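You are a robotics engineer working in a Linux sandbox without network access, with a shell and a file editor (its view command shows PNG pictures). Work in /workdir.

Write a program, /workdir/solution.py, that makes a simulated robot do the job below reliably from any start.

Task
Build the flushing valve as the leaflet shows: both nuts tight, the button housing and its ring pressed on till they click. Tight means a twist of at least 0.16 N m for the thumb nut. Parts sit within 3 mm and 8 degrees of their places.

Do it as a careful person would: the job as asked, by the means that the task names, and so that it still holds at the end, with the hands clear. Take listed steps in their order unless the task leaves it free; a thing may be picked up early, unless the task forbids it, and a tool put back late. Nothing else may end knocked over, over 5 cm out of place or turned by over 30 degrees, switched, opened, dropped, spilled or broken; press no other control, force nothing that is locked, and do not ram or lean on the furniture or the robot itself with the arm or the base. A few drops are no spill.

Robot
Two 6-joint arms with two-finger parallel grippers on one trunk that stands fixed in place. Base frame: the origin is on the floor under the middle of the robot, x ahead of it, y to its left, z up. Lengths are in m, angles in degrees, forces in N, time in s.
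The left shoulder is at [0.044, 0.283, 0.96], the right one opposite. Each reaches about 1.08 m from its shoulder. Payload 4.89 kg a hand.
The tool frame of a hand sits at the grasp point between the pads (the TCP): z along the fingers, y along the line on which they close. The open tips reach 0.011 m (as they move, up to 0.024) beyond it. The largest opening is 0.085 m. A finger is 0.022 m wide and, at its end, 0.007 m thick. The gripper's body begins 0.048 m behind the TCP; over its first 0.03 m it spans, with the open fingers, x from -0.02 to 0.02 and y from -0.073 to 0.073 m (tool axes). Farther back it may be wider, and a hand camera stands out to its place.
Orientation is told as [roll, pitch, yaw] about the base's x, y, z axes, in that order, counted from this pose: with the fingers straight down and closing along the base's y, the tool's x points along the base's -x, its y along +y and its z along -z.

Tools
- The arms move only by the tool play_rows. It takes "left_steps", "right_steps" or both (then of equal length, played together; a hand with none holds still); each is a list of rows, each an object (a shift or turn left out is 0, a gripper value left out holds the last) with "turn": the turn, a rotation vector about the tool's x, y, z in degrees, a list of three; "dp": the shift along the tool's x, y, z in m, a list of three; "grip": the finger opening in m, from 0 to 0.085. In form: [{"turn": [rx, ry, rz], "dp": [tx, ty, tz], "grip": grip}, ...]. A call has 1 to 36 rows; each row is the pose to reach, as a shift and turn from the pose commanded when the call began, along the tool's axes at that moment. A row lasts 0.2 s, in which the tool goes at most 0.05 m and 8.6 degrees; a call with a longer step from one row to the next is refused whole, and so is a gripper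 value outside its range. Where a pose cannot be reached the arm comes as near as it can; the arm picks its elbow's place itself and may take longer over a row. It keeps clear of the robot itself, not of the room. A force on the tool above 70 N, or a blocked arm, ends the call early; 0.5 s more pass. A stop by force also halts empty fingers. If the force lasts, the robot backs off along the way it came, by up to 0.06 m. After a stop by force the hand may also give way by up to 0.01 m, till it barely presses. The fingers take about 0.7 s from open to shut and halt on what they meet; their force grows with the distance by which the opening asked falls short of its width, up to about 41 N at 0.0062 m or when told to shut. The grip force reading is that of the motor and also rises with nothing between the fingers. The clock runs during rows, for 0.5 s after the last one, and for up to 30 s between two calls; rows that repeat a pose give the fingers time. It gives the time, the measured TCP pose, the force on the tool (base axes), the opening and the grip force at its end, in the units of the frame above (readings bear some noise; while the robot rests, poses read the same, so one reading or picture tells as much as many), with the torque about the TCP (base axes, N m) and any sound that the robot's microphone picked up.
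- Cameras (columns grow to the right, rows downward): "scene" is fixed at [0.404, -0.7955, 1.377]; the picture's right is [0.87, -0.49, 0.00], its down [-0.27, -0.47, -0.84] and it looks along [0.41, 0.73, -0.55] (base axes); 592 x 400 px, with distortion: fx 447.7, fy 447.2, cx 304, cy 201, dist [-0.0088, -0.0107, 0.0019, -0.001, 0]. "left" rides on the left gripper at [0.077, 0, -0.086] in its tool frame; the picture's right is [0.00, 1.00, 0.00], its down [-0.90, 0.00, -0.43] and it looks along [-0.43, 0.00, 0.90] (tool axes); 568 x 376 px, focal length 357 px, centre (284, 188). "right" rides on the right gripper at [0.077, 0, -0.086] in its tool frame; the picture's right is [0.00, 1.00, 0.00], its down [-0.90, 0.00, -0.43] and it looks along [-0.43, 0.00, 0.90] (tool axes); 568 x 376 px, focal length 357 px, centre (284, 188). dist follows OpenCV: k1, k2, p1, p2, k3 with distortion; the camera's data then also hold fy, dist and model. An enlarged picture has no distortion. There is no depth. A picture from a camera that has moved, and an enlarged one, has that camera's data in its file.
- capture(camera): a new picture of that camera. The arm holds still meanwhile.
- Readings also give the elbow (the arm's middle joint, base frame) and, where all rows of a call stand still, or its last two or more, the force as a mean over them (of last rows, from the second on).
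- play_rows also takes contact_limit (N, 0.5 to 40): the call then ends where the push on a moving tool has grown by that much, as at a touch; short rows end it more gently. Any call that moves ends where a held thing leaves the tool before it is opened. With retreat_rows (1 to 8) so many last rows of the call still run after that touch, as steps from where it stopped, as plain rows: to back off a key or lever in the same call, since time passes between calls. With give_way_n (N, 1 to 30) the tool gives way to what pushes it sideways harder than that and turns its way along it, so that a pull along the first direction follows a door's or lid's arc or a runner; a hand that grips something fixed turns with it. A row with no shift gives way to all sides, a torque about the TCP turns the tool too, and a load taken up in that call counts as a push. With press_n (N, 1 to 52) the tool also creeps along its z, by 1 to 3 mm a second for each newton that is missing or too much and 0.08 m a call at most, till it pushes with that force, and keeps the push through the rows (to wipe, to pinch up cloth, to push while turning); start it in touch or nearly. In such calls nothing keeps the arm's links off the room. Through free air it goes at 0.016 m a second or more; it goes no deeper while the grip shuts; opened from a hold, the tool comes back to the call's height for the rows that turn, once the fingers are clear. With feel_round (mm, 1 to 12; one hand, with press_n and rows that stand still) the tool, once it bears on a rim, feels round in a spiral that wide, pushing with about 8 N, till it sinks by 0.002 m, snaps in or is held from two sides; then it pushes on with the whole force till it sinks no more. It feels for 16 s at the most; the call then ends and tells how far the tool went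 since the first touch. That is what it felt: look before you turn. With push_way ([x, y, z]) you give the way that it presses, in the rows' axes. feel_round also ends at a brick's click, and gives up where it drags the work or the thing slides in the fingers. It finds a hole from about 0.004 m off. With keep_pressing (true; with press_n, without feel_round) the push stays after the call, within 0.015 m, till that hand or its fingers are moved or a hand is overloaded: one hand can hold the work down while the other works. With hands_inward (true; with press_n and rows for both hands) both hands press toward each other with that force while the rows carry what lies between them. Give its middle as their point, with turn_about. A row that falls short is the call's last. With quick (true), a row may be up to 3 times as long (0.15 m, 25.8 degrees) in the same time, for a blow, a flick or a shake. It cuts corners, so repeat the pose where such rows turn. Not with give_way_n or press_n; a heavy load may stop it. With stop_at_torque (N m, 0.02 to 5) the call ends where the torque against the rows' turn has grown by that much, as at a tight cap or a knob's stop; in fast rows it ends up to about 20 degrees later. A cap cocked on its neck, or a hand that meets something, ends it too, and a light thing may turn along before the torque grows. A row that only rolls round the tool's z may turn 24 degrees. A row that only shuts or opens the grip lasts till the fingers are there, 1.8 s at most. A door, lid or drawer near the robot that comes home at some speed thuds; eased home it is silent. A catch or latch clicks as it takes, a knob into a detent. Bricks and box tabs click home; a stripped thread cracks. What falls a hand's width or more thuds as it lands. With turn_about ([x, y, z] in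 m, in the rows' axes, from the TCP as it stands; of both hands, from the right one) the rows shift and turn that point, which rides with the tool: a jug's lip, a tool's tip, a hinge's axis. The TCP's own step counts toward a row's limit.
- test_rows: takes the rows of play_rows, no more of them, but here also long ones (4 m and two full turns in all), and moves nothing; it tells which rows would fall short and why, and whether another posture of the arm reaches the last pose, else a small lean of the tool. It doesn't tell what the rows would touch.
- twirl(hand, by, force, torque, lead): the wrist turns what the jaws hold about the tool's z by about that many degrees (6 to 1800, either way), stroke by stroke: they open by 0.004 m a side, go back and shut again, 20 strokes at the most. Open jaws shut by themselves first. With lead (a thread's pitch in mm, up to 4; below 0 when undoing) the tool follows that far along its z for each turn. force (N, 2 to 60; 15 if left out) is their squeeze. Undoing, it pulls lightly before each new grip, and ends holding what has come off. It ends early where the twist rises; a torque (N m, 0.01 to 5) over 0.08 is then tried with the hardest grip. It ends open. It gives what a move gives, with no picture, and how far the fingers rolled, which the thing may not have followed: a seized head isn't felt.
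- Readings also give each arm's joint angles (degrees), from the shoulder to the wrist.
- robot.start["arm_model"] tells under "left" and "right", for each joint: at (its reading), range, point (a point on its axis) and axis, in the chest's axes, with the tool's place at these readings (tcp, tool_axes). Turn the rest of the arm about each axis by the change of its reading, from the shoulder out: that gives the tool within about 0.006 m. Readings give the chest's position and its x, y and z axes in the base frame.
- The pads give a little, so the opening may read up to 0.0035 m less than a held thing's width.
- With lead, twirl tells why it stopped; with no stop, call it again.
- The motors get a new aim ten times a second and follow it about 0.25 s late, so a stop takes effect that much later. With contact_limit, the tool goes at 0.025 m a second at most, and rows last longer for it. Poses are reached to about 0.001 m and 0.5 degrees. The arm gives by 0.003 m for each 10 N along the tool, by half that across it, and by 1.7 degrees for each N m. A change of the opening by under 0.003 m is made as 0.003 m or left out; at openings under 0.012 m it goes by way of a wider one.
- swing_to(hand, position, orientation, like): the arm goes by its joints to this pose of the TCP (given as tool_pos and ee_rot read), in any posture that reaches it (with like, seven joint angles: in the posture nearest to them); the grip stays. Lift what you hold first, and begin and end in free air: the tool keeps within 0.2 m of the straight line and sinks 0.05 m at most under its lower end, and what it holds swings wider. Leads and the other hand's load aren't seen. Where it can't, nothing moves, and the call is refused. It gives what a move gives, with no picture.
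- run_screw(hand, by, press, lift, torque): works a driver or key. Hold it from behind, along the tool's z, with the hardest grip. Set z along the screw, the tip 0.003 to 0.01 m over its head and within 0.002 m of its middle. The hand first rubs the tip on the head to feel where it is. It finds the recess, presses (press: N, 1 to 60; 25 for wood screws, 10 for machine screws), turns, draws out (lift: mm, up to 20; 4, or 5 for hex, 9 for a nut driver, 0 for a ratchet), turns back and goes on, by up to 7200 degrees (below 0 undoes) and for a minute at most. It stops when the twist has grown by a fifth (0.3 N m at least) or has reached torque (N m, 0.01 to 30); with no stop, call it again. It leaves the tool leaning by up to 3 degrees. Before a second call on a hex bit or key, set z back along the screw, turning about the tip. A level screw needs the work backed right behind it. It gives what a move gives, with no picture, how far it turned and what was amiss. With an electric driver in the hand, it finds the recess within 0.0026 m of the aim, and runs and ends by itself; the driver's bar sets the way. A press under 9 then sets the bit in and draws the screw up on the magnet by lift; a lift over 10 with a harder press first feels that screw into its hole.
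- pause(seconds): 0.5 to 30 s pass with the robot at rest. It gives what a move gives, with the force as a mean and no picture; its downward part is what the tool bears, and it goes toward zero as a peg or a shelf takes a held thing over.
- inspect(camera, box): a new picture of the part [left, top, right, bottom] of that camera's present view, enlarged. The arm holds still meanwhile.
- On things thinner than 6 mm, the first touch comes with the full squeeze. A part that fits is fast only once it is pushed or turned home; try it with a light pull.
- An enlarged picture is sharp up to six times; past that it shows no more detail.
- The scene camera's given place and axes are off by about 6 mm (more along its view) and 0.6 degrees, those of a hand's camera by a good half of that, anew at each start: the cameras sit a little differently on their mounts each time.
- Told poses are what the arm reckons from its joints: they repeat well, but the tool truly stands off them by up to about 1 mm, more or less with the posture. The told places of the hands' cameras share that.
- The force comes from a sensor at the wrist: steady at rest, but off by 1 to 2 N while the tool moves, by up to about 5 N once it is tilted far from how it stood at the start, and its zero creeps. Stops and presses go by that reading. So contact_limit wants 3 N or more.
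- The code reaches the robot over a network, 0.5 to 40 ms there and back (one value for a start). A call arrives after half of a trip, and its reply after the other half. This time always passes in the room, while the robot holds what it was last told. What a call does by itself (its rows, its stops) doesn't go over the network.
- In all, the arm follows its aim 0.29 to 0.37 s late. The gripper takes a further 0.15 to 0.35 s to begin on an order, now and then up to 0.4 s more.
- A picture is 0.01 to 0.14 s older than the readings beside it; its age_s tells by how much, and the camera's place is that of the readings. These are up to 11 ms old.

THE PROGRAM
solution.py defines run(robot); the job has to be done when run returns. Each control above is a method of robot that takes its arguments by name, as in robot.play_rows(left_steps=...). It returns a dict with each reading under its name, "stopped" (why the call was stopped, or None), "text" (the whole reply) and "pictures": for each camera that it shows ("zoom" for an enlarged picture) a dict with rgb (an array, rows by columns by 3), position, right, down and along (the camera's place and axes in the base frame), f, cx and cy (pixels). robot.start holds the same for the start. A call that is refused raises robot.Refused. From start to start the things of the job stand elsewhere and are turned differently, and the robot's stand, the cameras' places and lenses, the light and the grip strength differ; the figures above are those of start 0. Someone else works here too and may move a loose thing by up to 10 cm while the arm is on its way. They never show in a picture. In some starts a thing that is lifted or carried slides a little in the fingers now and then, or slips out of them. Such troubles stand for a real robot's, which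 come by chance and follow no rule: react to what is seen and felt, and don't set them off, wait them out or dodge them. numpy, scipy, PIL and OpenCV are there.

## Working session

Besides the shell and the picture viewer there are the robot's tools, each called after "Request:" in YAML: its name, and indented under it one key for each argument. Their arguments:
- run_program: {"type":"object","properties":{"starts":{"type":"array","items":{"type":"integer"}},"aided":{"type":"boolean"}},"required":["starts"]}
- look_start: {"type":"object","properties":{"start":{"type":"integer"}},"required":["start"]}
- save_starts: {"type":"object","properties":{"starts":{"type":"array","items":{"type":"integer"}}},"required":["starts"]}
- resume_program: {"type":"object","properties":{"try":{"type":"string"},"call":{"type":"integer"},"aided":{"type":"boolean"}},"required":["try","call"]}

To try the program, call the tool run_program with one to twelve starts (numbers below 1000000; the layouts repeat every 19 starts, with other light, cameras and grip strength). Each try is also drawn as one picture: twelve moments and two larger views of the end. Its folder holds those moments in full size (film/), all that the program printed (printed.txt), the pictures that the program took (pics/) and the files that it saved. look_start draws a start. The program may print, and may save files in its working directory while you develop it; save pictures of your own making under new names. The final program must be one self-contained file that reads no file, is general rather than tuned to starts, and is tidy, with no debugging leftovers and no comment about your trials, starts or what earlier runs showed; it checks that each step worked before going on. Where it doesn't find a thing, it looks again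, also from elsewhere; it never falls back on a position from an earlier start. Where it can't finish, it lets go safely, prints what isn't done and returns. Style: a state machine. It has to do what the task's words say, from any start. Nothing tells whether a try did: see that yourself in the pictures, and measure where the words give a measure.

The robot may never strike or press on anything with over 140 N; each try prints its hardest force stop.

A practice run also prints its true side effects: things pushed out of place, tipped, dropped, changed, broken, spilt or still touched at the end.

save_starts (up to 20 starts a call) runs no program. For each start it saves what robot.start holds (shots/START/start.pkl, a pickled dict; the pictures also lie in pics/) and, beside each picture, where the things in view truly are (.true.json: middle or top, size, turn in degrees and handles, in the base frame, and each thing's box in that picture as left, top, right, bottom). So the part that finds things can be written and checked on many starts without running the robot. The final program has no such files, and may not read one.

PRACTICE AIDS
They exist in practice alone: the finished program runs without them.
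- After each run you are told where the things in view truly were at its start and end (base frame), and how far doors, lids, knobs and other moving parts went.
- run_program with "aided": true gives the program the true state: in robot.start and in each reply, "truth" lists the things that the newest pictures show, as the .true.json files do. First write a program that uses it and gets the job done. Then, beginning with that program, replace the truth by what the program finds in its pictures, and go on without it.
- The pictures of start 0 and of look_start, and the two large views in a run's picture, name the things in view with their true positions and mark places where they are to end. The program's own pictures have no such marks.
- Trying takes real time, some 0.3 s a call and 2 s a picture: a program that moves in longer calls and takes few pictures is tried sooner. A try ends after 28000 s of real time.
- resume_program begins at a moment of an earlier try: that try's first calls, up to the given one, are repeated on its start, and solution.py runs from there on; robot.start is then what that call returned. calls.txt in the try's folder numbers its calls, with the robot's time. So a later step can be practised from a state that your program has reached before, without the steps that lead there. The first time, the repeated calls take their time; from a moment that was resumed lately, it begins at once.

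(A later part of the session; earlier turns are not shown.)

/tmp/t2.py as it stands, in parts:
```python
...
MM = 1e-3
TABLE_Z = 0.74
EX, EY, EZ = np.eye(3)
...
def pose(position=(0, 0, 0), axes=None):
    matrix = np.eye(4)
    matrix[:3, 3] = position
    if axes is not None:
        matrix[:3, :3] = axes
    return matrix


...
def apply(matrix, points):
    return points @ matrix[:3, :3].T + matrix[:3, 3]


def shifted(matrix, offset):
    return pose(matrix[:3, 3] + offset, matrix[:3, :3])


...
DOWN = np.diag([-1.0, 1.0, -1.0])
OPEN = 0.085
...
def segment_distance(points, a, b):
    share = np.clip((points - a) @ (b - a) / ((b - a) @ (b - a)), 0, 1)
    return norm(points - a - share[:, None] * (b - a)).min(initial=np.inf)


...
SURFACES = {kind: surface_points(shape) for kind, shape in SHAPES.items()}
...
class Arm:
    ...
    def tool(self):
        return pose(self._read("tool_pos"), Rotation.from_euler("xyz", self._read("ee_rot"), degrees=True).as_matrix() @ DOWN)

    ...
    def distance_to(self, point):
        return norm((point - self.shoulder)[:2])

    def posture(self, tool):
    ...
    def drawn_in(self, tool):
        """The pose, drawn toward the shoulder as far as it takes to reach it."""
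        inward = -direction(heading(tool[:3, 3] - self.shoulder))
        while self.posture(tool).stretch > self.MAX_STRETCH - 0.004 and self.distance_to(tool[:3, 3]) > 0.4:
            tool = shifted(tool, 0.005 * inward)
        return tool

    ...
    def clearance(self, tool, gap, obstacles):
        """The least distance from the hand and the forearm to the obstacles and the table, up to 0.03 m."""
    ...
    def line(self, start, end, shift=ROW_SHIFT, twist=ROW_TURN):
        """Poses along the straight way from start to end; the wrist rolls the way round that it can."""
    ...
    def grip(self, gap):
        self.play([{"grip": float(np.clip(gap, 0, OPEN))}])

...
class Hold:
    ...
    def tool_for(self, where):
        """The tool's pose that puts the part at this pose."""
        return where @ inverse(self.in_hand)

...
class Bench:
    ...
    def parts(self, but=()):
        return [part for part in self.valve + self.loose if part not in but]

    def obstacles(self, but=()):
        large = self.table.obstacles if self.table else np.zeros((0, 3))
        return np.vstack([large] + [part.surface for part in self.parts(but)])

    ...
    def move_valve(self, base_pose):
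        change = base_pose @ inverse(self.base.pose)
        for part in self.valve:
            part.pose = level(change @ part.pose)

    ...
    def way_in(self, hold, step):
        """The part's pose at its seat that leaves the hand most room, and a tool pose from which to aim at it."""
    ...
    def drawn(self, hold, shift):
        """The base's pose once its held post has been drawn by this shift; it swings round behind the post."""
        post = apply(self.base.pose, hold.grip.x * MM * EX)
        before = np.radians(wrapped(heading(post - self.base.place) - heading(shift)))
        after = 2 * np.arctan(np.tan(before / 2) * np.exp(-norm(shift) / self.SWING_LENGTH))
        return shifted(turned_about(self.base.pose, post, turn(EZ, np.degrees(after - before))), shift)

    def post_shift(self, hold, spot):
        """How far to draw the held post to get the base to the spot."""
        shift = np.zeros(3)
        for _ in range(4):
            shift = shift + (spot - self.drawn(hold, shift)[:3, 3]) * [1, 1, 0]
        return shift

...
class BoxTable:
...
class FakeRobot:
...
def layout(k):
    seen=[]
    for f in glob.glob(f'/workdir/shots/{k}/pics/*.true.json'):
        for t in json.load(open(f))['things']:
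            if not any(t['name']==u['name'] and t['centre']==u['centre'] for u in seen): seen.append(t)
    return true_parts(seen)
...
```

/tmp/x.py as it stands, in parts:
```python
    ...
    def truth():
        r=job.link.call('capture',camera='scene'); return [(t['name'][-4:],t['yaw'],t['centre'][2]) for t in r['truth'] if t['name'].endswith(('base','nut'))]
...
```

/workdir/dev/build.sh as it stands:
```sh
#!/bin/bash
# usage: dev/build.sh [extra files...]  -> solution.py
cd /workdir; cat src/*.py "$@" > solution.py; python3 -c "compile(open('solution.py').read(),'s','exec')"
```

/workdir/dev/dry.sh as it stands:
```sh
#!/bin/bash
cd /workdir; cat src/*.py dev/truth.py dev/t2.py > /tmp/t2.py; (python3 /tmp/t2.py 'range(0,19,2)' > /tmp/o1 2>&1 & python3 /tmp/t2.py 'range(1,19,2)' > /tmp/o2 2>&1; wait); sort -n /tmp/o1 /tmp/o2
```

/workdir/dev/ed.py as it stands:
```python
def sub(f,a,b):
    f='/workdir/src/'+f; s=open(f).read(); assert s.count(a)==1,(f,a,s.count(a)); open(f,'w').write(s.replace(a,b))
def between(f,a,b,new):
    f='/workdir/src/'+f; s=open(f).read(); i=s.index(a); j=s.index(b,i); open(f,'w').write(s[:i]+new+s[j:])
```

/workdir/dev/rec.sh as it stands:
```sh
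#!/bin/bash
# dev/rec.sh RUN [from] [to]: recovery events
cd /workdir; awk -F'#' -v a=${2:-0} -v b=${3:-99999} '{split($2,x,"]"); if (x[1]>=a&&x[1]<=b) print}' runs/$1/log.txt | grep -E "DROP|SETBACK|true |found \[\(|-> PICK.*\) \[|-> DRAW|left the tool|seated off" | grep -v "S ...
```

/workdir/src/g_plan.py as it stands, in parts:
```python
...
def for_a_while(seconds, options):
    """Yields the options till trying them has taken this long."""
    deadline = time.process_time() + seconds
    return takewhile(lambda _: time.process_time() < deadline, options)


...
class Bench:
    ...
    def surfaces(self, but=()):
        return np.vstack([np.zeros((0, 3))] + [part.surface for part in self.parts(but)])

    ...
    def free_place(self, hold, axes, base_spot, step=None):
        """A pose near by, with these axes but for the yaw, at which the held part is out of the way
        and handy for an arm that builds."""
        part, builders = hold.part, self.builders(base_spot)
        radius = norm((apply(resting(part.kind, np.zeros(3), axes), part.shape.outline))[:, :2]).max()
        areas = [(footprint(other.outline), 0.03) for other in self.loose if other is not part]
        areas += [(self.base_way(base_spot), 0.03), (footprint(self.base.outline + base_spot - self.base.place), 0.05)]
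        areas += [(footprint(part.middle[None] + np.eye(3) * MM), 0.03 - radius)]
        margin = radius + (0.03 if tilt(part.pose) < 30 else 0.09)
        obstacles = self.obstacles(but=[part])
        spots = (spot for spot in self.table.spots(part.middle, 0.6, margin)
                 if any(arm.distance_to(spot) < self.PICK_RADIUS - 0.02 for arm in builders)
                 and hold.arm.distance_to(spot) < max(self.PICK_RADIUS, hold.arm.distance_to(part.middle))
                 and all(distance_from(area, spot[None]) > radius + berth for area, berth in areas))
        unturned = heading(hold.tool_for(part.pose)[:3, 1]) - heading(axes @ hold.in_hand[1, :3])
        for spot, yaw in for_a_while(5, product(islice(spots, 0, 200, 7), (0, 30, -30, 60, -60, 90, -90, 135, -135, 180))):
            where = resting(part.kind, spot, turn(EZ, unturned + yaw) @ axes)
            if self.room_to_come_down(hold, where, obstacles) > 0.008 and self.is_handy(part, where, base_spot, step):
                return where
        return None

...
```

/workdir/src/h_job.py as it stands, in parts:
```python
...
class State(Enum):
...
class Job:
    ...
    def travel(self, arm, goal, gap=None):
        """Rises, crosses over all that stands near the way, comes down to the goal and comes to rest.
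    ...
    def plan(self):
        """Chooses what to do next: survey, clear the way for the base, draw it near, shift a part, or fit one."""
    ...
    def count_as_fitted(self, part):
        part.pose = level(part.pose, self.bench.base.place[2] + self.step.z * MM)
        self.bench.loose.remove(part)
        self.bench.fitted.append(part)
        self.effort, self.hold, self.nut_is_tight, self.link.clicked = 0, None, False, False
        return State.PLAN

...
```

```bash
cd /workdir && cat > dev/t9.py <<'P'
# dry run of the carries: heights, clearance, compute time
from scipy.spatial import cKDTree
def setpose(arm,T,gap):
    r=arm.link.readings; r[f'{arm.side}_tool_pos']=T[:3,3]; r[f'{arm.side}_ee_rot']=Rotation.from_matrix(T[:3,:3]@DOWN).as_euler('xyz',degrees=True); r[f'{arm.side}_finger_gap']=gap
def carry(j,goal):
    h=j.hold; a=h.arm; b=j.bench
    for o in j.arms: setpose(o,o.rest,OPEN)
    setpose(a,a.drawn_in(shifted(h.tool_for(h.part.pose),0.015*EZ)),h.grip.width*MM); j.holding=True
    path=[]
    def go(*goals,shift=0.042,**k):
        path.extend(s for x,y in zip((a.tool,*goals),goals) for s in a.line(x,y,shift))
    a.go=go; a.pause=lambda *x:None
    t0=time.process_time(); j.travel(a,goal); dt=time.process_time()-t0; j.holding=False
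    obs=b.obstacles(but=[h.part]); tree=cKDTree(b.surfaces(but=[h.part]))
    # lagged path
    fine=[s for x,y in zip([a.tool]+path,path) for s in (a.line(x,y,1,999)[0:0]+[pose(x[:3,3]*.5+y[:3,3]*.5,y[:3,:3]),y])]
    p=a.tool[:3,3]; lag=[]
    for s in fine: p=p+0.55*(s[:3,3]-p); lag.append(pose(p,s[:3,:3]))
    hand=min(a.clearance(s,a.gap,obs) for s in fine+lag); load=min(tree.query(apply(s@h.in_hand,SURFACES[h.part.kind]))[0].min() for s in fine+lag)
    foot=np.array([apply(s@h.in_hand,h.part.shape.outline)[:,2].min()-TABLE_Z for s in path])
    return len(path),foot.mean(),foot.max(),(foot>0.1).sum(),hand,load,dt,max(a.posture(s).stretch for s in path)
def dry(k):
    j=Job(FakeRobot(k)); b=j.bench; R=[]
    P=layout(k); b.base=[p for p in P if p.kind=='base'][0]; b.loose=[p for p in P if p.kind!='base']; b.table=BoxTable(P); j.surveyed=True
    for _ in range(40):
        st=j.plan(); h=j.hold
        if st is State.FINISH: break
        if st is State.CALIBRATE: h.arm.calibrated_from=h.arm.distance_to(b.base.place)
        elif st is State.DRAW_BASE: b.move_valve(b.drawn(h,b.post_shift(h,j.base_spot)))
        elif j.set_down_at is not None:
            R.append((0,*carry(j,h.arm.drawn_in(shifted(h.tool_for(j.set_down_at),0.04*EZ))))); h.part.pose=j.set_down_at
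        else:
            seat,look=b.way_in(h,j.step); R.append((1,*carry(j,look))); h.part.pose=seat; j.count_as_fitted(h.part)
    R=np.array(R); S,A=R[R[:,0]==0],R[R[:,0]==1]
    print(k,'shift max foot',np.round(S[:,3]*1000).astype(int),'| aim rows %.0f high rows %.1f mean foot %.0f | hand %.1f load %.1f dt %.2f stretch %.3f'%(A[:,1].mean(),A[:,4].mean(),A[:,2].mean()*1000,R[:,5].min()*1000,R[:,6].min()*1000,R[:,7].max(),R[:,8].max()),flush=True)
for k in eval(sys.argv[1]): dry(k)
P
cat > dev/carry.sh <<'P'
#!/bin/bash
cd /workdir; (cat ${1:-src}/*.py dev/truth.py; sed '/^def dry/,$d' dev/t2.py; cat dev/t9.py) > /tmp/t9.py; (python3 /tmp/t9.py 'range(0,19,2)' > /tmp/o1 2>&1 & python3 /tmp/t9.py 'range(1,19,2)' > /tmp/o2 2>&1; wait); sort -n /tmp/o1 /tmp/o2
P
chmod +x dev/carry.sh; dev/carry.sh; rm -rf /tmp/old; cp -r /tmp/src_037 /tmp/old; cat >> /tmp/old/h_job.py <<'P'

Bench.surfaces=lambda self,but=(): np.vstack([part.surface for part in self.parts(but)])
P
echo OLD; dev/carry.sh /tmp/old
```

```text
0 shift max foot [ 41 173] | aim rows 17 high rows 8.5 mean foot 111 | hand 10.9 load 15.9 dt 0.10 stretch 0.803
1 shift max foot [ 41 173  50] | aim rows 17 high rows 10.7 mean foot 127 | hand 12.8 load 15.6 dt 0.07 stretch 0.797
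2 shift max foot [129  41] | aim rows 18 high rows 9.0 mean foot 111 | hand 17.2 load 15.6 dt 0.09 stretch 0.800
3 shift max foot [ 41 129 173  41  41] | aim rows 18 high rows 9.9 mean foot 118 | hand 11.4 load 15.3 dt 0.09 stretch 0.803
4 shift max foot [41] | aim rows 18 high rows 8.8 mean foot 109 | hand 13.7 load 16.0 dt 0.12 stretch 0.799
5 shift max foot [41] | aim rows 18 high rows 9.5 mean foot 119 | hand 16.0 load 15.6 dt 0.13 stretch 0.800
6 shift max foot [ 41 128  41] | aim rows 16 high rows 8.8 mean foot 116 | hand 11.0 load 15.9 dt 0.15 stretch 0.802
7 shift max foot [41 41 41] | aim rows 17 high rows 9.1 mean foot 117 | hand 10.4 load 15.8 dt 0.07 stretch 0.804
8 shift max foot [41 41 41 51] | aim rows 17 high rows 9.2 mean foot 116 | hand 12.5 load 15.4 dt 0.16 stretch 0.799
9 shift max foot [41] | aim rows 15 high rows 9.5 mean foot 125 | hand 16.9 load 15.3 dt 0.05 stretch 0.802
10 shift max foot [ 41  41 130] | aim rows 15 high rows 8.4 mean foot 119 | hand 10.6 load 16.0 dt 0.23 stretch 0.793
11 shift max foot [121] | aim rows 16 high rows 9.1 mean foot 117 | hand 12.4 load 15.7 dt 0.09 stretch 0.787
12 shift max foot [47 81 41] | aim rows 16 high rows 8.6 mean foot 116 | hand 5.2 load 15.9 dt 0.17 stretch 0.804
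13 shift max foot [41 41 41 41] | aim rows 17 high rows 9.7 mean foot 117 | hand 14.3 load 15.7 dt 0.08 stretch 0.801
14 shift max foot [41] | aim rows 17 high rows 8.0 mean foot 109 | hand 12.9 load 15.9 dt 0.09 stretch 0.798
15 shift max foot [ 50 173  41] | aim rows 17 high rows 9.6 mean foot 121 | hand 13.2 load 15.7 dt 0.07 stretch 0.803
16 shift max foot [41 41 41] | aim rows 15 high rows 8.1 mean foot 117 | hand 18.2 load 15.5 dt 0.08 stretch 0.802
17 shift max foot [41 41 41] | aim rows 16 high rows 9.0 mean foot 117 | hand 12.1 load 15.9 dt 0.10 stretch 0.802
18 shift max foot [81 41] | aim rows 17 high rows 9.5 mean foot 117 | hand 7.9 load 15.6 dt 0.11 stretch 0.800
OLD
0 shift max foot [175 175] | aim rows 20 high rows 14.9 mean foot 144 | hand 19.4 load 18.0 dt 0.03 stretch 0.804
1 shift max foot [175 175  50] | aim rows 20 high rows 15.1 mean foot 146 | hand 18.1 load 16.1 dt 0.03 stretch 0.801
2 shift max foot [129 175] | aim rows 22 high rows 16.4 mean foot 146 | hand 19.0 load 16.0 dt 0.03 stretch 0.802
3 shift max foot [175 129 175  41 175] | aim rows 22 high rows 17.7 mean foot 150 | hand 20.6 load 15.9 dt 0.04 stretch 0.804
4 shift max foot [50] | aim rows 21 high rows 15.4 mean foot 142 | hand 21.4 load 18.0 dt 0.04 stretch 0.800
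5 shift max foot [175] | aim rows 21 high rows 16.4 mean foot 147 | hand 19.8 load 16.0 dt 0.05 stretch 0.801
6 shift max foot [175 175 175] | aim rows 21 high rows 15.7 mean foot 145 | hand 19.0 load 17.2 dt 0.03 stretch 0.802
7 shift max foot [175 175 175] | aim rows 21 high rows 15.8 mean foot 148 | hand 17.1 load 16.5 dt 0.02 stretch 0.804
8 shift max foot [175  41  41  52] | aim rows 20 high rows 15.1 mean foot 144 | hand 19.7 load 18.0 dt 0.03 stretch 0.799
9 shift max foot [175] | aim rows 19 high rows 14.6 mean foot 145 | hand 18.0 load 16.5 dt 0.02 stretch 0.804
10 shift max foot [175 129 180] | aim rows 19 high rows 14.5 mean foot 144 | hand 21.5 load 16.0 dt 0.05 stretch 0.803
11 shift max foot [175] | aim rows 19 high rows 15.1 mean foot 148 | hand 15.1 load 16.2 dt 0.02 stretch 0.798
12 shift max foot [175 176 129] | aim rows 19 high rows 14.6 mean foot 145 | hand 5.2 load 18.0 dt 0.06 stretch 0.803
13 shift max foot [175  41  41 175] | aim rows 21 high rows 16.7 mean foot 149 | hand 18.5 load 16.0 dt 0.02 stretch 0.801
14 shift max foot [41] | aim rows 19 high rows 13.9 mean foot 142 | hand 19.1 load 18.0 dt 0.02 stretch 0.798
15 shift max foot [ 50 175 175] | aim rows 21 high rows 16.2 mean foot 146 | hand 19.2 load 17.1 dt 0.02 stretch 0.804
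16 shift max foot [175  50  52] | aim rows 18 high rows 13.5 mean foot 142 | hand 21.9 load 16.0 dt 0.02 stretch 0.803
17 shift max foot [ 50  41 175] | aim rows 20 high rows 14.8 mean foot 144 | hand 19.4 load 17.8 dt 0.02 stretch 0.804
18 shift max foot [129 175] | aim rows 21 high rows 16.5 mean foot 147 | hand 12.6 load 16.2 dt 0.03 stretch 0.803
```

```bash
cd /workdir && cat > /tmp/e.py <<'P'
from ed import *
sub('g_plan.py','''        and handy for an arm that builds."""
''','''        and handy for an arm that builds; if may be, one to which it need not be lifted over anything tall."""
''')
sub('g_plan.py','''        for spot, yaw in for_a_while(5, product(islice(spots, 0, 200, 7), (0, 30, -30, 60, -60, 90, -90, 135, -135, 180))):
''','''        tall, flat = obstacles[obstacles[:, 2] > TABLE_Z + 0.06], [1, 1, 0]
        spots = sorted(islice(spots, 0, 300, 7),
                       key=lambda spot: segment_distance(tall * flat, part.middle * flat, spot * flat) < radius + 0.03)
        for spot, yaw in for_a_while(5, product(spots, (0, 30, -30, 60, -60, 90, -90, 135, -135, 180))):
''')
P
PYTHONPATH=dev python3 /tmp/e.py && dev/carry.sh | cut -c1-140; dev/dry.sh | awk '{print $1, $NF, /SETBACK|LOOP/}' | tr '\n' ';'
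```

```text
0 shift max foot [ 41 173] | aim rows 17 high rows 8.5 mean foot 111 | hand 10.9 load 15.9 dt 0.11 stretch 0.803
1 shift max foot [ 41 101  50] | aim rows 17 high rows 10.6 mean foot 125 | hand 12.8 load 15.6 dt 0.06 stretch 0.797
2 shift max foot [41 41] | aim rows 17 high rows 8.9 mean foot 112 | hand 14.2 load 15.6 dt 0.07 stretch 0.800
3 shift max foot [ 41 129  41  41  41] | aim rows 17 high rows 9.6 mean foot 118 | hand 11.4 load 15.3 dt 0.10 stretch 0.803
4 shift max foot [41] | aim rows 18 high rows 8.8 mean foot 109 | hand 13.7 load 16.0 dt 0.11 stretch 0.799
5 shift max foot [41] | aim rows 18 high rows 9.5 mean foot 119 | hand 16.0 load 15.6 dt 0.13 stretch 0.800
6 shift max foot [41 41 41] | aim rows 17 high rows 9.0 mean foot 117 | hand 11.0 load 15.9 dt 0.16 stretch 0.802
7 shift max foot [41 41 41] | aim rows 17 high rows 9.1 mean foot 117 | hand 10.4 load 15.8 dt 0.08 stretch 0.804
8 shift max foot [41 41 41 51] | aim rows 17 high rows 9.2 mean foot 116 | hand 12.5 load 15.4 dt 0.17 stretch 0.799
9 shift max foot [41] | aim rows 15 high rows 9.5 mean foot 125 | hand 16.9 load 15.3 dt 0.06 stretch 0.802
10 shift max foot [ 41  41 130] | aim rows 15 high rows 8.4 mean foot 119 | hand 10.6 load 16.0 dt 0.25 stretch 0.793
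11 shift max foot [41] | aim rows 16 high rows 9.1 mean foot 117 | hand 14.2 load 15.6 dt 0.07 stretch 0.787
12 shift max foot [47 81 41] | aim rows 16 high rows 8.6 mean foot 116 | hand 5.2 load 15.9 dt 0.17 stretch 0.804
13 shift max foot [41 41 41 41] | aim rows 17 high rows 9.7 mean foot 117 | hand 14.3 load 15.7 dt 0.08 stretch 0.801
14 shift max foot [41] | aim rows 17 high rows 8.0 mean foot 109 | hand 12.9 load 15.9 dt 0.10 stretch 0.798
15 shift max foot [ 50 173  41] | aim rows 17 high rows 9.6 mean foot 121 | hand 13.2 load 15.7 dt 0.09 stretch 0.803
16 shift max foot [41 41 41] | aim rows 15 high rows 8.1 mean foot 117 | hand 18.2 load 15.5 dt 0.07 stretch 0.802
17 shift max foot [41 41 41] | aim rows 16 high rows 9.0 mean foot 117 | hand 12.1 load 15.9 dt 0.10 stretch 0.802
18 shift max foot [81 41] | aim rows 17 high rows 9.5 mean foot 117 | hand 7.9 load 15.6 dt 0.10 stretch 0.800
0 1.7s 0;1 0.8s 0;2 1.6s 0;3 0.4s 0;4 1.8s 0;5 2.1s 0;6 2.7s 0;7 2.2s 0;8 2.4s 0;9 2.5s 0;10 1.2s 0;11 2.8s 0;12 0.4s 0;13 2.9s 0;14 2.7s 0;15 2.8s 0;16 1.9s 0;17 1.6s 0;18 2.3s 0;
```

```bash
cd /workdir && dev/build.sh dev/truth.py dev/hooks.py
```

```text
(no output)
```

Request:
run_program:
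  starts: [36,47,53,54,55,56,57,58,59,60,61,62]

```text
start 36: the program ran to its end; ended at 954 s after 642 calls; force stops 1, the hardest at 70 N; side effects: none; picture: runs/039_start36/film.png
truly, at the start (base frame, m): flushing valve base middle [0.938, -0.162, 0.819], turned 121.0 degrees; valve seal middle [0.728, 0.026, 0.747], turned -58.0 degrees; overflow pipe middle [0.868, 0.017, 0.796], turned -52.0 degrees; large float middle [0.733, 0.238, 0.757], turned 3.0 degrees; small float middle [0.86, 0.162, 0.75], turned 81.0 degrees; valve bridge middle [0.861, -0.34, 0.745], turned 40.0 degrees; large button middle [0.677, -0.251, 0.752], turned -165.0 degrees; small button middle [0.715, -0.345, 0.752], turned -87.0 degrees; thumb nut middle [0.94, 0.033, 0.748], turned 133.0 degrees; thumb nut middle [0.778, -0.173, 0.748], turned 35.0 degrees; button housing middle [0.71, -0.145, 0.758], turned -113.0 degrees; button ring middle [0.695, -0.44, 0.747], turned 37.0 degrees
truly, at the end (base frame, m): flushing valve base middle [0.752, -0.014, 0.819], turned 134.0 degrees; valve seal middle [0.689, 0.125, 0.747], turned -58.0 degrees; overflow pipe middle [0.871, 0.079, 0.796], turned -52.0 degrees; large float middle [0.733, 0.238, 0.757], turned 3.0 degrees; small float middle [0.919, 0.138, 0.75], turned 79.0 degrees; valve bridge middle [0.861, -0.34, 0.745], turned 40.0 degrees; large button middle [0.677, -0.251, 0.752], turned -165.0 degrees; small button middle [0.715, -0.345, 0.752], turned -87.0 degrees; thumb nut middle [0.862, -0.099, 0.753], turned 0.0 degrees; thumb nut middle [0.778, -0.173, 0.748], turned 35.0 degrees; button housing middle [0.71, -0.145, 0.758], turned -113.0 degrees; button ring middle [0.695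, -0.44, 0.747], turned 37.0 degrees
set_down: the left arm was stopped: stopped in row 5 (left hand): the held thing left the tool; the commanded pose is now the measured one
pick: the nut is not in the fingers
pick: the nut is not in the fingers
survey: not found on the table: nut
survey: not found on the table: nut
Not done: seal, pipe, large float, small float, bridge, nut, nut, housing, small button, large button, ring

start 47: the program ran to its end; ended at 1062 s after 528 calls; force stops 0; side effects: none; picture: runs/039_start47/film.png
truly, at the start (base frame, m): flushing valve base middle [0.862, -0.182, 0.819], turned 79.0 degrees; valve seal middle [0.728, 0.146, 0.747], turned -68.0 degrees; overflow pipe middle [1.015, 0.043, 0.796], turned -30.0 degrees; large float middle [0.702, -0.172, 0.757], turned -133.0 degrees; small float middle [0.706, -0.044, 0.75], turned 17.0 degrees; valve bridge middle [0.954, -0.356, 0.745], turned 70.0 degrees; large button middle [0.752, 0.038, 0.752], turned -8.0 degrees; small button middle [0.876, -0.537, 0.752], turned 151.0 degrees; thumb nut middle [0.852, -0.005, 0.748], turned 78.0 degrees; thumb nut middle [0.643, -0.345, 0.748], turned -154.0 degrees; button housing middle [0.728, -0.415, 0.758], turned -107.0 degrees; button ring middle [0.753, -0.317, 0.747], turned 137.0 degrees
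truly, at the end (base frame, m): flushing valve base middle [0.834, -0.172, 0.819], turned 60.0 degrees; valve seal middle [0.835, -0.171, 0.777], turned -82.0 degrees; overflow pipe middle [0.834, -0.172, 0.841], turned -30.0 degrees; large float middle [0.835, -0.171, 0.813], turned -133.0 degrees; small float middle [0.835, -0.171, 0.84], turned 18.0 degrees; valve bridge middle [0.834, -0.172, 0.88], turned 60.0 degrees; large button middle [0.838, -0.165, 0.923], turned -121.0 degrees; small button middle [0.829, -0.183, 0.923], turned -121.0 degrees; thumb nut middle [0.812, -0.211, 0.893], turned 85.0 degrees; thumb nut middle [0.857, -0.133, 0.893], turned -149.0 degrees; button housing middle [0.834, -0.172, 0.903], turned -77.0 degrees; button ring middle [0.834, -0.172, 0.919], turned 56.0 degrees

start 53: the program ran to its end; ended at 1080 s after 575 calls; force stops 0; side effects: none; picture: runs/039_start53/film.png
truly, at the start (base frame, m): flushing valve base middle [0.845, 0.132, 0.819], turned -88.0 degrees; valve seal middle [0.835, 0.471, 0.747], turned 11.0 degrees; overflow pipe middle [1.025, 0.233, 0.796], turned -150.0 degrees; large float middle [0.912, 0.257, 0.757], turned 177.0 degrees; small float middle [0.931, 0.418, 0.75], turned -82.0 degrees; valve bridge middle [0.998, 0.088, 0.745], turned 26.0 degrees; large button middle [0.664, -0.214, 0.752], turned -23.0 degrees; small button middle [0.692, 0.161, 0.752], turned -18.0 degrees; thumb nut middle [0.706, 0.083, 0.748], turned 178.0 degrees; thumb nut middle [0.788, -0.103, 0.748], turned -110.0 degrees; button housing middle [0.858, -0.071, 0.758], turned 97.0 degrees; button ring middle [0.7, -0.034, 0.747], turned 67.0 degrees
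truly, at the end (base frame, m): flushing valve base middle [0.825, 0.125, 0.819], turned -99.0 degrees; valve seal middle [0.825, 0.126, 0.777], turned -56.0 degrees; overflow pipe middle [0.825, 0.125, 0.841], turned 170.0 degrees; large float middle [0.825, 0.125, 0.813], turned 118.0 degrees; small float middle [0.825, 0.124, 0.84], turned -164.0 degrees; valve bridge middle [0.825, 0.126, 0.88], turned -99.0 degrees; large button middle [0.824, 0.117, 0.923], turned 81.0 degrees; small button middle [0.827, 0.138, 0.923], turned 81.0 degrees; thumb nut middle [0.818, 0.081, 0.893], turned -141.0 degrees; thumb nut middle [0.832, 0.17, 0.893], turned -8.0 degrees; button housing middle [0.825, 0.126, 0.903], turned 69.0 degrees; button ring middle [0.825, 0.126, 0.919], turned 103.0 degrees

start 54: the program ran to its end; ended at 1090 s after 568 calls; force stops 0; side effects: none; picture: runs/039_start54/film.png
truly, at the start (base frame, m): flushing valve base middle [0.907, -0.134, 0.819], turned 169.0 degrees; valve seal middle [0.851, -0.003, 0.747], turned -148.0 degrees; overflow pipe middle [0.869, 0.122, 0.796], turned 153.0 degrees; large float middle [0.7, 0.074, 0.757], turned 59.0 degrees; small float middle [0.757, -0.141, 0.75], turned 40.0 degrees; valve bridge middle [0.983, -0.432, 0.745], turned -1.0 degrees; large button middle [0.71, -0.346, 0.752], turned -123.0 degrees; small button middle [0.795, 0.064, 0.752], turned 77.0 degrees; thumb nut middle [0.729, -0.065, 0.748], turned -159.0 degrees; thumb nut middle [0.673, -0.153, 0.748], turned 79.0 degrees; button housing middle [0.858, -0.317, 0.758], turned 163.0 degrees; button ring middle [0.803, -0.51, 0.747], turned 26.0 degrees
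truly, at the end (base frame, m): flushing valve base middle [0.845, -0.175, 0.819], turned -180.0 degrees; valve seal middle [0.846, -0.175, 0.777], turned -117.0 degrees; overflow pipe middle [0.845, -0.174, 0.84], turned 123.0 degrees; large float middle [0.845, -0.174, 0.813], turned 29.0 degrees; small float middle [0.844, -0.174, 0.84], turned 14.0 degrees; valve bridge middle [0.845, -0.175, 0.88], turned 0.0 degrees; large button middle [0.836, -0.174, 0.923], turned 0.0 degrees; small button middle [0.857, -0.174, 0.923], turned 0.0 degrees; thumb nut middle [0.89, -0.175, 0.893], turned -44.0 degrees; thumb nut middle [0.8, -0.175, 0.893], turned 12.0 degrees; button housing middle [0.845, -0.175, 0.903], turned 178.0 degrees; button ring middle [0.845, -0.175, 0.919], turned 25.0 degrees

start 55: the program ran to its end; ended at 1483 s after 878 calls; force stops 0; side effects: none; picture: runs/039_start55/film.png
truly, at the start (base frame, m): flushing valve base middle [0.938, -0.162, 0.819], turned 121.0 degrees; valve seal middle [0.728, 0.026, 0.747], turned -58.0 degrees; overflow pipe middle [0.868, 0.017, 0.796], turned -52.0 degrees; large float middle [0.733, 0.238, 0.757], turned 3.0 degrees; small float middle [0.86, 0.162, 0.75], turned 81.0 degrees; valve bridge middle [0.861, -0.34, 0.745], turned 40.0 degrees; large button middle [0.677, -0.25, 0.752], turned -165.0 degrees; small button middle [0.716, -0.344, 0.752], turned -87.0 degrees; thumb nut middle [0.94, 0.034, 0.748], turned 133.0 degrees; thumb nut middle [0.779, -0.172, 0.748], turned 35.0 degrees; button housing middle [0.71, -0.144, 0.758], turned -113.0 degrees; button ring middle [0.696, -0.44, 0.747], turned 37.0 degrees
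truly, at the end (base frame, m): flushing valve base middle [0.756, -0.012, 0.819], turned 127.0 degrees; valve seal middle [0.756, -0.012, 0.777], turned -43.0 degrees; overflow pipe middle [0.756, -0.012, 0.84], turned -61.0 degrees; large float middle [0.755, -0.012, 0.813], turned -19.0 degrees; small float middle [0.755, -0.012, 0.84], turned 73.0 degrees; valve bridge middle [0.757, -0.012, 0.88], turned -53.0 degrees; large button middle [0.751, -0.004, 0.923], turned -53.0 degrees; small button middle [0.763, -0.02, 0.923], turned -53.0 degrees; thumb nut middle [0.729, 0.024, 0.893], turned -99.0 degrees; thumb nut middle [0.783, -0.048, 0.893], turned 95.0 degrees; button housing middle [0.757, -0.012, 0.903], turned -128.0 degrees; button ring middle [0.757, -0.012, 0.919], turned 89.0 degrees
pick: the seal is not where it was
insert: the right arm was stopped: stopped in row 5 (right hand): the held thing left the tool; the commanded pose is now the measured one
insert: the right arm was stopped: stopped in row 6 (right hand): the held thing left the tool; the commanded pose is now the measured one

start 56: the program ran to its end; ended at 1091 s after 648 calls; force stops 0; side effects: none; picture: runs/039_start56/film.png
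truly, at the start (base frame, m): flushing valve base middle [0.914, -0.045, 0.819], turned 9.0 degrees; valve seal middle [0.684, 0.057, 0.747], turned 136.0 degrees; overflow pipe middle [0.766, 0.078, 0.796], turned 91.0 degrees; large float middle [0.906, 0.13, 0.757], turned -67.0 degrees; small float middle [0.771, -0.002, 0.75], turned -55.0 degrees; valve bridge middle [0.916, -0.338, 0.745], turned 89.0 degrees; large button middle [0.813, -0.329, 0.752], turned 128.0 degrees; small button middle [0.709, -0.112, 0.752], turned 42.0 degrees; thumb nut middle [0.877, -0.435, 0.748], turned -170.0 degrees; thumb nut middle [0.821, -0.242, 0.748], turned 166.0 degrees; button housing middle [0.69, -0.26, 0.758], turned 69.0 degrees; button ring middle [0.675, -0.439, 0.747], turned -41.0 degrees
truly, at the end (base frame, m): flushing valve base middle [0.831, -0.126, 0.819], turned 21.0 degrees; valve seal middle [0.831, -0.125, 0.777], turned 174.0 degrees; overflow pipe middle [0.83, -0.125, 0.84], turned 67.0 degrees; large float middle [0.83, -0.126, 0.813], turned -95.0 degrees; small float middle [0.83, -0.126, 0.84], turned -65.0 degrees; valve bridge middle [0.832, -0.126, 0.88], turned -160.0 degrees; large button middle [0.813, -0.329, 0.752], turned 128.0 degrees; small button middle [0.709, -0.043, 0.752], turned 41.0 degrees; thumb nut middle [0.877, -0.435, 0.748], turned -170.0 degrees; thumb nut middle [0.873, -0.11, 0.893], turned 47.0 degrees; button housing middle [0.69, -0.26, 0.758], turned 69.0 degrees; button ring middle [0.675, -0.439, 0.747], turned -41.0 degrees
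aim: the right arm was stopped: stopped in row 5 (right hand): the held thing left the tool; the commanded pose is now the measured one
survey: not found on the table: nut
survey: not found on the table: nut
Not done: nut, housing, small button, large button, ring

start 57: the program ran to its end; ended at 1089 s after 552 calls; force stops 0; side effects: none; picture: runs/039_start57/film.png
truly, at the start (base frame, m): flushing valve base middle [0.895, 0.195, 0.819], turned -33.0 degrees; valve seal middle [0.688, 0.178, 0.747], turned 80.0 degrees; overflow pipe middle [0.689, 0.082, 0.796], turned -177.0 degrees; large float middle [0.85, 0.042, 0.757], turned -159.0 degrees; small float middle [0.685, -0.115, 0.75], turned -19.0 degrees; valve bridge middle [0.815, -0.15, 0.745], turned -40.0 degrees; large button middle [0.701, -0.204, 0.752], turned -161.0 degrees; small button middle [0.724, -0.351, 0.752], turned 109.0 degrees; thumb nut middle [0.884, -0.039, 0.748], turned -146.0 degrees; thumb nut middle [0.648, -0.18, 0.748], turned -72.0 degrees; button housing middle [0.826, -0.31, 0.758], turned 152.0 degrees; button ring middle [0.81, -0.427, 0.747], turned -167.0 degrees
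truly, at the end (base frame, m): flushing valve base middle [0.741, 0.038, 0.819], turned 39.0 degrees; valve seal middle [0.742, 0.039, 0.777], turned 12.0 degrees; overflow pipe middle [0.741, 0.039, 0.841], turned 162.0 degrees; large float middle [0.741, 0.038, 0.813], turned -171.0 degrees; small float middle [0.741, 0.038, 0.84], turned -12.0 degrees; valve bridge middle [0.741, 0.04, 0.88], turned 39.0 degrees; large button middle [0.736, 0.035, 0.923], turned 38.0 degrees; small button middle [0.751, 0.048, 0.923], turned 38.0 degrees; thumb nut middle [0.776, 0.067, 0.893], turned 180.0 degrees; thumb nut middle [0.707, 0.01, 0.893], turned -101.0 degrees; button housing middle [0.741, 0.04, 0.903], turned 175.0 degrees; button ring middle [0.741, 0.04, 0.919], turned -67.0 degrees

start 58: the program ran to its end; ended at 1030 s after 529 calls; force stops 0; side effects: none; picture: runs/039_start58/film.png
truly, at the start (base frame, m): flushing valve base middle [0.811, -0.158, 0.819], turned 103.0 degrees; valve seal middle [0.913, 0.127, 0.747], turned -48.0 degrees; overflow pipe middle [0.649, 0.034, 0.796], turned 62.0 degrees; large float middle [0.779, 0.091, 0.757], turned -138.0 degrees; small float middle [0.898, -0.025, 0.75], turned 41.0 degrees; valve bridge middle [0.908, -0.344, 0.745], turned 143.0 degrees; large button middle [0.929, -0.126, 0.752], turned 41.0 degrees; small button middle [0.643, -0.448, 0.752], turned -37.0 degrees; thumb nut middle [0.803, -0.303, 0.748], turned 67.0 degrees; thumb nut middle [0.76, -0.024, 0.748], turned -74.0 degrees; button housing middle [0.66, -0.556, 0.758], turned -88.0 degrees; button ring middle [0.723, -0.406, 0.747], turned 168.0 degrees
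truly, at the end (base frame, m): flushing valve base middle [0.811, -0.16, 0.819], turned 104.0 degrees; valve seal middle [0.811, -0.16, 0.777], turned -98.0 degrees; overflow pipe middle [0.81, -0.16, 0.84], turned 16.0 degrees; large float middle [0.811, -0.161, 0.813], turned 164.0 degrees; small float middle [0.811, -0.161, 0.84], turned 25.0 degrees; valve bridge middle [0.811, -0.16, 0.88], turned 104.0 degrees; large button middle [0.809, -0.152, 0.923], turned -77.0 degrees; small button middle [0.815, -0.171, 0.923], turned -77.0 degrees; thumb nut middle [0.8, -0.116, 0.893], turned 157.0 degrees; thumb nut middle [0.821, -0.204, 0.893], turned -6.0 degrees; button housing middle [0.811, -0.16, 0.903], turned -89.0 degrees; button ring middle [0.811, -0.16, 0.919], turned 152.0 degrees

start 59: the program ran to its end; ended at 1250 s after 710 calls; force stops 0; side effects: none; picture: runs/039_start59/film.png
truly, at the start (base frame, m): flushing valve base middle [0.946, -0.034, 0.819], turned 95.0 degrees; valve seal middle [0.677, -0.051, 0.747], turned 172.0 degrees; overflow pipe middle [0.692, 0.051, 0.796], turned -40.0 degrees; large float middle [0.904, 0.127, 0.757], turned 49.0 degrees; small float middle [0.756, 0.292, 0.75], turned -40.0 degrees; valve bridge middle [0.776, -0.207, 0.745], turned -53.0 degrees; large button middle [0.808, -0.01, 0.752], turned 148.0 degrees; small button middle [0.775, -0.464, 0.752], turned -157.0 degrees; thumb nut middle [0.748, -0.378, 0.748], turned 88.0 degrees; thumb nut middle [0.681, -0.208, 0.748], turned 44.0 degrees; button housing middle [0.667, -0.346, 0.758], turned 47.0 degrees; button ring middle [0.868, -0.398, 0.747], turned 57.0 degrees
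truly, at the end (base frame, m): flushing valve base middle [0.713, -0.031, 0.819], turned 24.0 degrees; valve seal middle [0.713, -0.031, 0.777], turned 148.0 degrees; overflow pipe middle [0.712, -0.03, 0.841], turned -61.0 degrees; large float middle [0.712, -0.031, 0.813], turned 44.0 degrees; small float middle [0.712, -0.031, 0.84], turned -67.0 degrees; valve bridge middle [0.713, -0.03, 0.88], turned 24.0 degrees; large button middle [0.72, -0.026, 0.923], turned -156.0 degrees; small button middle [0.703, -0.035, 0.923], turned -156.0 degrees; thumb nut middle [0.754, -0.012, 0.893], turned -103.0 degrees; thumb nut middle [0.672, -0.049, 0.893], turned 18.0 degrees; button housing middle [0.713, -0.03, 0.903], turned 71.0 degrees; button ring middle [0.713, -0.03, 0.919], turned 127.0 degrees
pick: the large button is not where it was
pick: the nut is not in the fingers

start 60: the program ran to its end; ended at 1372 s after 757 calls; force stops 0; side effects: none; picture: runs/039_start60/film.png
truly, at the start (base frame, m): flushing valve base middle [0.822, -0.119, 0.819], turned 113.0 degrees; valve seal middle [0.858, 0.015, 0.747], turned -92.0 degrees; overflow pipe middle [0.95, 0.048, 0.796], turned 100.0 degrees; large float middle [0.855, 0.132, 0.757], turned -138.0 degrees; small float middle [0.692, 0.138, 0.75], turned 162.0 degrees; valve bridge middle [0.972, -0.211, 0.745], turned 81.0 degrees; large button middle [0.685, -0.161, 0.752], turned 10.0 degrees; small button middle [0.977, -0.4, 0.752], turned -128.0 degrees; thumb nut middle [0.787, -0.362, 0.748], turned 140.0 degrees; thumb nut middle [0.653, -0.391, 0.748], turned 6.0 degrees; button housing middle [0.966, -0.087, 0.758], turned -113.0 degrees; button ring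 middle [0.878, -0.391, 0.747], turned -113.0 degrees
truly, at the end (base frame, m): flushing valve base middle [0.729, -0.08, 0.819], turned 133.0 degrees; valve seal middle [0.729, -0.08, 0.777], turned -108.0 degrees; overflow pipe middle [0.729, -0.08, 0.841], turned 82.0 degrees; large float middle [0.73, -0.079, 0.813], turned -157.0 degrees; small float middle [0.728, -0.08, 0.84], turned 140.0 degrees; valve bridge middle [0.729, -0.081, 0.88], turned -47.0 degrees; large button middle [0.723, -0.075, 0.923], turned -47.0 degrees; small button middle [0.737, -0.09, 0.923], turned -47.0 degrees; thumb nut middle [0.698, -0.047, 0.893], turned -146.0 degrees; thumb nut middle [0.76, -0.113, 0.893], turned 96.0 degrees; button housing middle [0.729, -0.081, 0.903], turned -178.0 degrees; button ring middle [0.729, -0.081, 0.919], turned -86.0 degrees
pick: the housing is not where it was
aim: the right arm was stopped: stopped in row 9 (right hand): the held thing left the tool; the commanded pose is now the measured one
aim: the right arm was stopped: stopped in row 6 (right hand): the held thing left the tool; the commanded pose is now the measured one

start 61: the program ran to its end; ended at 1279 s after 662 calls; force stops 0; side effects: none; picture: runs/039_start61/film.png
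truly, at the start (base frame, m): flushing valve base middle [0.944, -0.124, 0.819], turned 152.0 degrees; valve seal middle [0.884, 0.117, 0.747], turned 175.0 degrees; overflow pipe middle [0.735, -0.193, 0.796], turned -109.0 degrees; large float middle [0.728, 0.181, 0.757], turned -172.0 degrees; small float middle [0.767, 0.049, 0.75], turned -45.0 degrees; valve bridge middle [0.912, -0.444, 0.745], turned 169.0 degrees; large button middle [0.905, -0.325, 0.752], turned -119.0 degrees; small button middle [0.96, -0.345, 0.752], turned -11.0 degrees; thumb nut middle [0.671, -0.09, 0.748], turned 152.0 degrees; thumb nut middle [0.742, -0.127, 0.748], turned -104.0 degrees; button housing middle [0.672, -0.372, 0.758], turned 119.0 degrees; button ring middle [0.819, -0.53, 0.747], turned 6.0 degrees
truly, at the end (base frame, m): flushing valve base middle [0.754, -0.025, 0.819], turned 151.0 degrees; valve seal middle [0.754, -0.025, 0.777], turned -151.0 degrees; overflow pipe middle [0.753, -0.025, 0.84], turned -93.0 degrees; large float middle [0.753, -0.026, 0.813], turned 173.0 degrees; small float middle [0.753, -0.025, 0.84], turned -59.0 degrees; valve bridge middle [0.754, -0.025, 0.88], turned 151.0 degrees; large button middle [0.748, -0.021, 0.923], turned -29.0 degrees; small button middle [0.765, -0.031, 0.923], turned -29.0 degrees; thumb nut middle [0.715, -0.004, 0.893], turned -170.0 degrees; thumb nut middle [0.793, -0.047, 0.893], turned 113.0 degrees; button housing middle [0.754, -0.025, 0.903], turned 149.0 degrees; button ring middle [0.754, -0.025, 0.919], turned 82.0 degrees
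aim: the right arm was stopped: stopped in row 13 (right hand): the held thing left the tool; the commanded pose is now the measured one

start 62: the program ran to its end; ended at 1112 s after 603 calls; force stops 0; side effects: none; picture: runs/039_start62/film.png
truly, at the start (base frame, m): flushing valve base middle [0.905, -0.267, 0.819], turned -99.0 degrees; valve seal middle [0.637, -0.034, 0.747], turned 122.0 degrees; overflow pipe middle [0.729, 0.112, 0.796], turned -155.0 degrees; large float middle [0.921, -0.053, 0.757], turned 0.0 degrees; small float middle [0.681, 0.192, 0.75], turned 172.0 degrees; valve bridge middle [0.755, -0.06, 0.745], turned 84.0 degrees; large button middle [0.711, -0.164, 0.752], turned 96.0 degrees; small button middle [0.669, -0.348, 0.752], turned -71.0 degrees; thumb nut middle [0.825, -0.035, 0.748], turned -144.0 degrees; thumb nut middle [0.736, -0.214, 0.748], turned 97.0 degrees; button housing middle [0.688, -0.469, 0.758], turned -178.0 degrees; button ring middle [0.894, -0.413, 0.747], turned -66.0 degrees
truly, at the end (base frame, m): flushing valve base middle [0.853, -0.261, 0.819], turned -127.0 degrees; valve seal middle [0.853, -0.261, 0.777], turned 98.0 degrees; overflow pipe middle [0.852, -0.262, 0.84], turned 168.0 degrees; large float middle [0.852, -0.262, 0.813], turned 8.0 degrees; small float middle [0.853, -0.262, 0.84], turned 147.0 degrees; valve bridge middle [0.852, -0.262, 0.88], turned 53.0 degrees; large button middle [0.858, -0.255, 0.923], turned -126.0 degrees; small button middle [0.845, -0.271, 0.923], turned -126.0 degrees; thumb nut middle [0.826, -0.298, 0.893], turned -160.0 degrees; thumb nut middle [0.88, -0.225, 0.893], turned 139.0 degrees; button housing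 middle [0.852, -0.262, 0.903], turned -155.0 degrees; button ring middle [0.852, -0.262, 0.919], turned -166.0 degrees
pick: the small float is not in the fingers
aim: the right arm was stopped: stopped in row 6 (right hand): the held thing left the tool; the commanded pose is now the measured one
```

```bash
cd /workdir && for s in 36 56 55 59 60 61 62; do echo "== $s"; dev/rec.sh 039_start$s; done; grep -H "left the tool" runs/039_*/log.txt | grep play_rows | grep -v press_n | sed 's/  */ /g; s/stopped=.*\] F/ F/; s/T \[[^]]*\]//' | cut -c10-170
```

```text
== 36
80 P pipe left 15 0.87 0.08
100 P seal left 0 0.69 0.125
153 -> DRAW_BASE base right 60 None
200 P nut left 15  0.87 -0.085
213 LEFT
213 ! the left arm was stopped: stopped in row 5 left hand: the held thing left the tool
263 found nut 921 -17 741 0 nut  777 -172 741 0
294 P nut right 15  0.87 -0.085
305 ! the nut is not in the fingers
354 found nut 924 -18 759 179 nut  777 -173 741 0
354 P nut right 144  0.87 -0.108
421 found nut 864 165 754 90 nut 858 166 779 97
421 P nut left 58 0.855 0.23 
433 ! the nut is not in the fingers
538 ! not found on the table: nut
638 ! not found on the table: nut
== 56
76 -> DRAW_BASE base right 60 None
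124 P large float left 0 0.675 0.17 
ok ok ok ok ok 330 LEFT
330 ! the right arm was stopped: stopped in row 5 right hand: the held thing left the tool
420 found nut  822 -237 741 0 nut  713 -106 753 85
ok 455 P nut right 90  0.711 -0.034
559 ! not found on the table: nut
644 ! not found on the table: nut
== 55
81 P pipe left 0 0.855 0.08 
101 P seal left 0 0.66 0.11
104 ! the seal is not where it was
154 found seal 717 -67 742 0
185 P seal right 0  0.75 -0.25
204 -> DRAW_BASE base right 60 None
269 found seal  748 -250 742 0
302 P nut left 15  0.87 -0.085
ok ok ok ok 490 LEFT
490 ! the right arm was stopped: stopped in row 5 right hand: the held thing left the tool
533 found bridge  688 -101 747 5
533 P bridge right 0  0.885 -0.19 
569 LEFT
569 ! the right arm was stopped: stopped in row 6 right hand: the held thing left the tool
613 found bridge 668 -83 742 0
613 P bridge right 15  0.885 -0.19 
ok ok ok ok ok ok 866 LEFT
ok == 59
78 P large button right 0 0.788 0.099
82 ! the large button is not where it was
134 found large button 766 -59 740 0
134 P large button right 0  0.848 -0.171
153 P seal right 0  0.915 -0.235
171 -> DRAW_BASE base right 60 None
239 found large button  846 -166 740 0
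ok ok ok ok ok 458 ! the nut is not in the fingers
500 found large button  848 -171 741 0 nut  680 -204 741 0 nut  748 -378 741 0
ok ok ok ok ok 698 LEFT
ok == 60
79 P large button right 0  0.668 -0.218
98 -> DRAW_BASE base right 60 None
146 P pipe left 30 0.795 0.065
165 P housing right 15  0.885 -0.115
172 ! the housing is not where it was
222 found housing 996 -4 741 0
222 P housing left 30  0.885 -0.115
244 P small button right 15  0.937 -0.45 
267 P bridge right 45  0.915 -0.235
303 LEFT
303 ! the right arm was stopped: stopped in row 9 right hand: the held thing left the tool
355 found seal 832 -12 741 0 housing  885 -115 741 0
ok ok ok ok 490 LEFT
490 ! the right arm was stopped: stopped in row 6 right hand: the held thing left the tool
535 found housing  885 -115 741 0 bridge  888 -225 741 0
ok ok ok ok ok ok ok == 61
82 P small float left 0 0.78 0.11
102 -> DRAW_BASE base left 60 None
ok ok ok ok ok ok ok ok ok 471 LEFT
471 ! the right arm was stopped: stopped in row 13 right hand: the held thing left the tool
509 found large button  801 -158 745 90
509 P large button right 90  0.827 -0.204
567 found large button  813 -172 761 90
567 P large button right 55  0.833 -0.187
ok 650 LEFT
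ok == 62
81 -> DRAW_BASE base right 60 None
128 P large float right 15  0.87 -0.085
ok ok ok 249 ! the small float is not in the fingers
296 found small float 683 195 740 0
ok ok ok ok ok ok ok 518 LEFT
518 ! the right arm was stopped: stopped in row 6 right hand: the held thing left the tool
558 found ring  892 -379 741 0
591 LEFT
ok start36/log.txt:[ 325.7 #213] play_rows {}  F [0.6, 0.2, 0.4]  z [0.9313, 0.0241, 0.838] gap 0.0
start55/log.txt:[ 671.2 #490] play_rows {}  F [0.5, 0.1, 0.4]  z [0.7417, -0.0315, 0.9413] gap 0.0116
start55/log.txt:[ 774.1 #569] play_rows {}  F [0.5, 0.1, 0.3]  z [0.7524, -0.0164, 0.9425] gap 0.02
start56/log.txt:[ 483.2 #330] play_rows {}  F [-0.5, 0.4, 0.5]  z [0.8305, -0.2235, 0.817] gap 0.0
start60/log.txt:[ 461.3 #303] play_rows {}  F [-0.1, 0.8, -0.2]  z [0.8061, -0.0332, 0.8324] gap 0.0
start60/log.txt:[ 707.0 #490] play_rows {}  F [0.1, 1.6, 0.1]  z [0.8614, -0.2128, 0.814] gap 0.0084
start61/log.txt:[ 999.2 #471] play_rows {}  F [-0.2, -1.3, 0.2]  z [0.7922, -0.1339, 0.9196] gap 0.0
start62/log.txt:[ 992.8 #518] play_rows {}  F [-0.6, -0.8, -0.1]  z [0.8927, -0.3683, 0.874] gap 0.0
```

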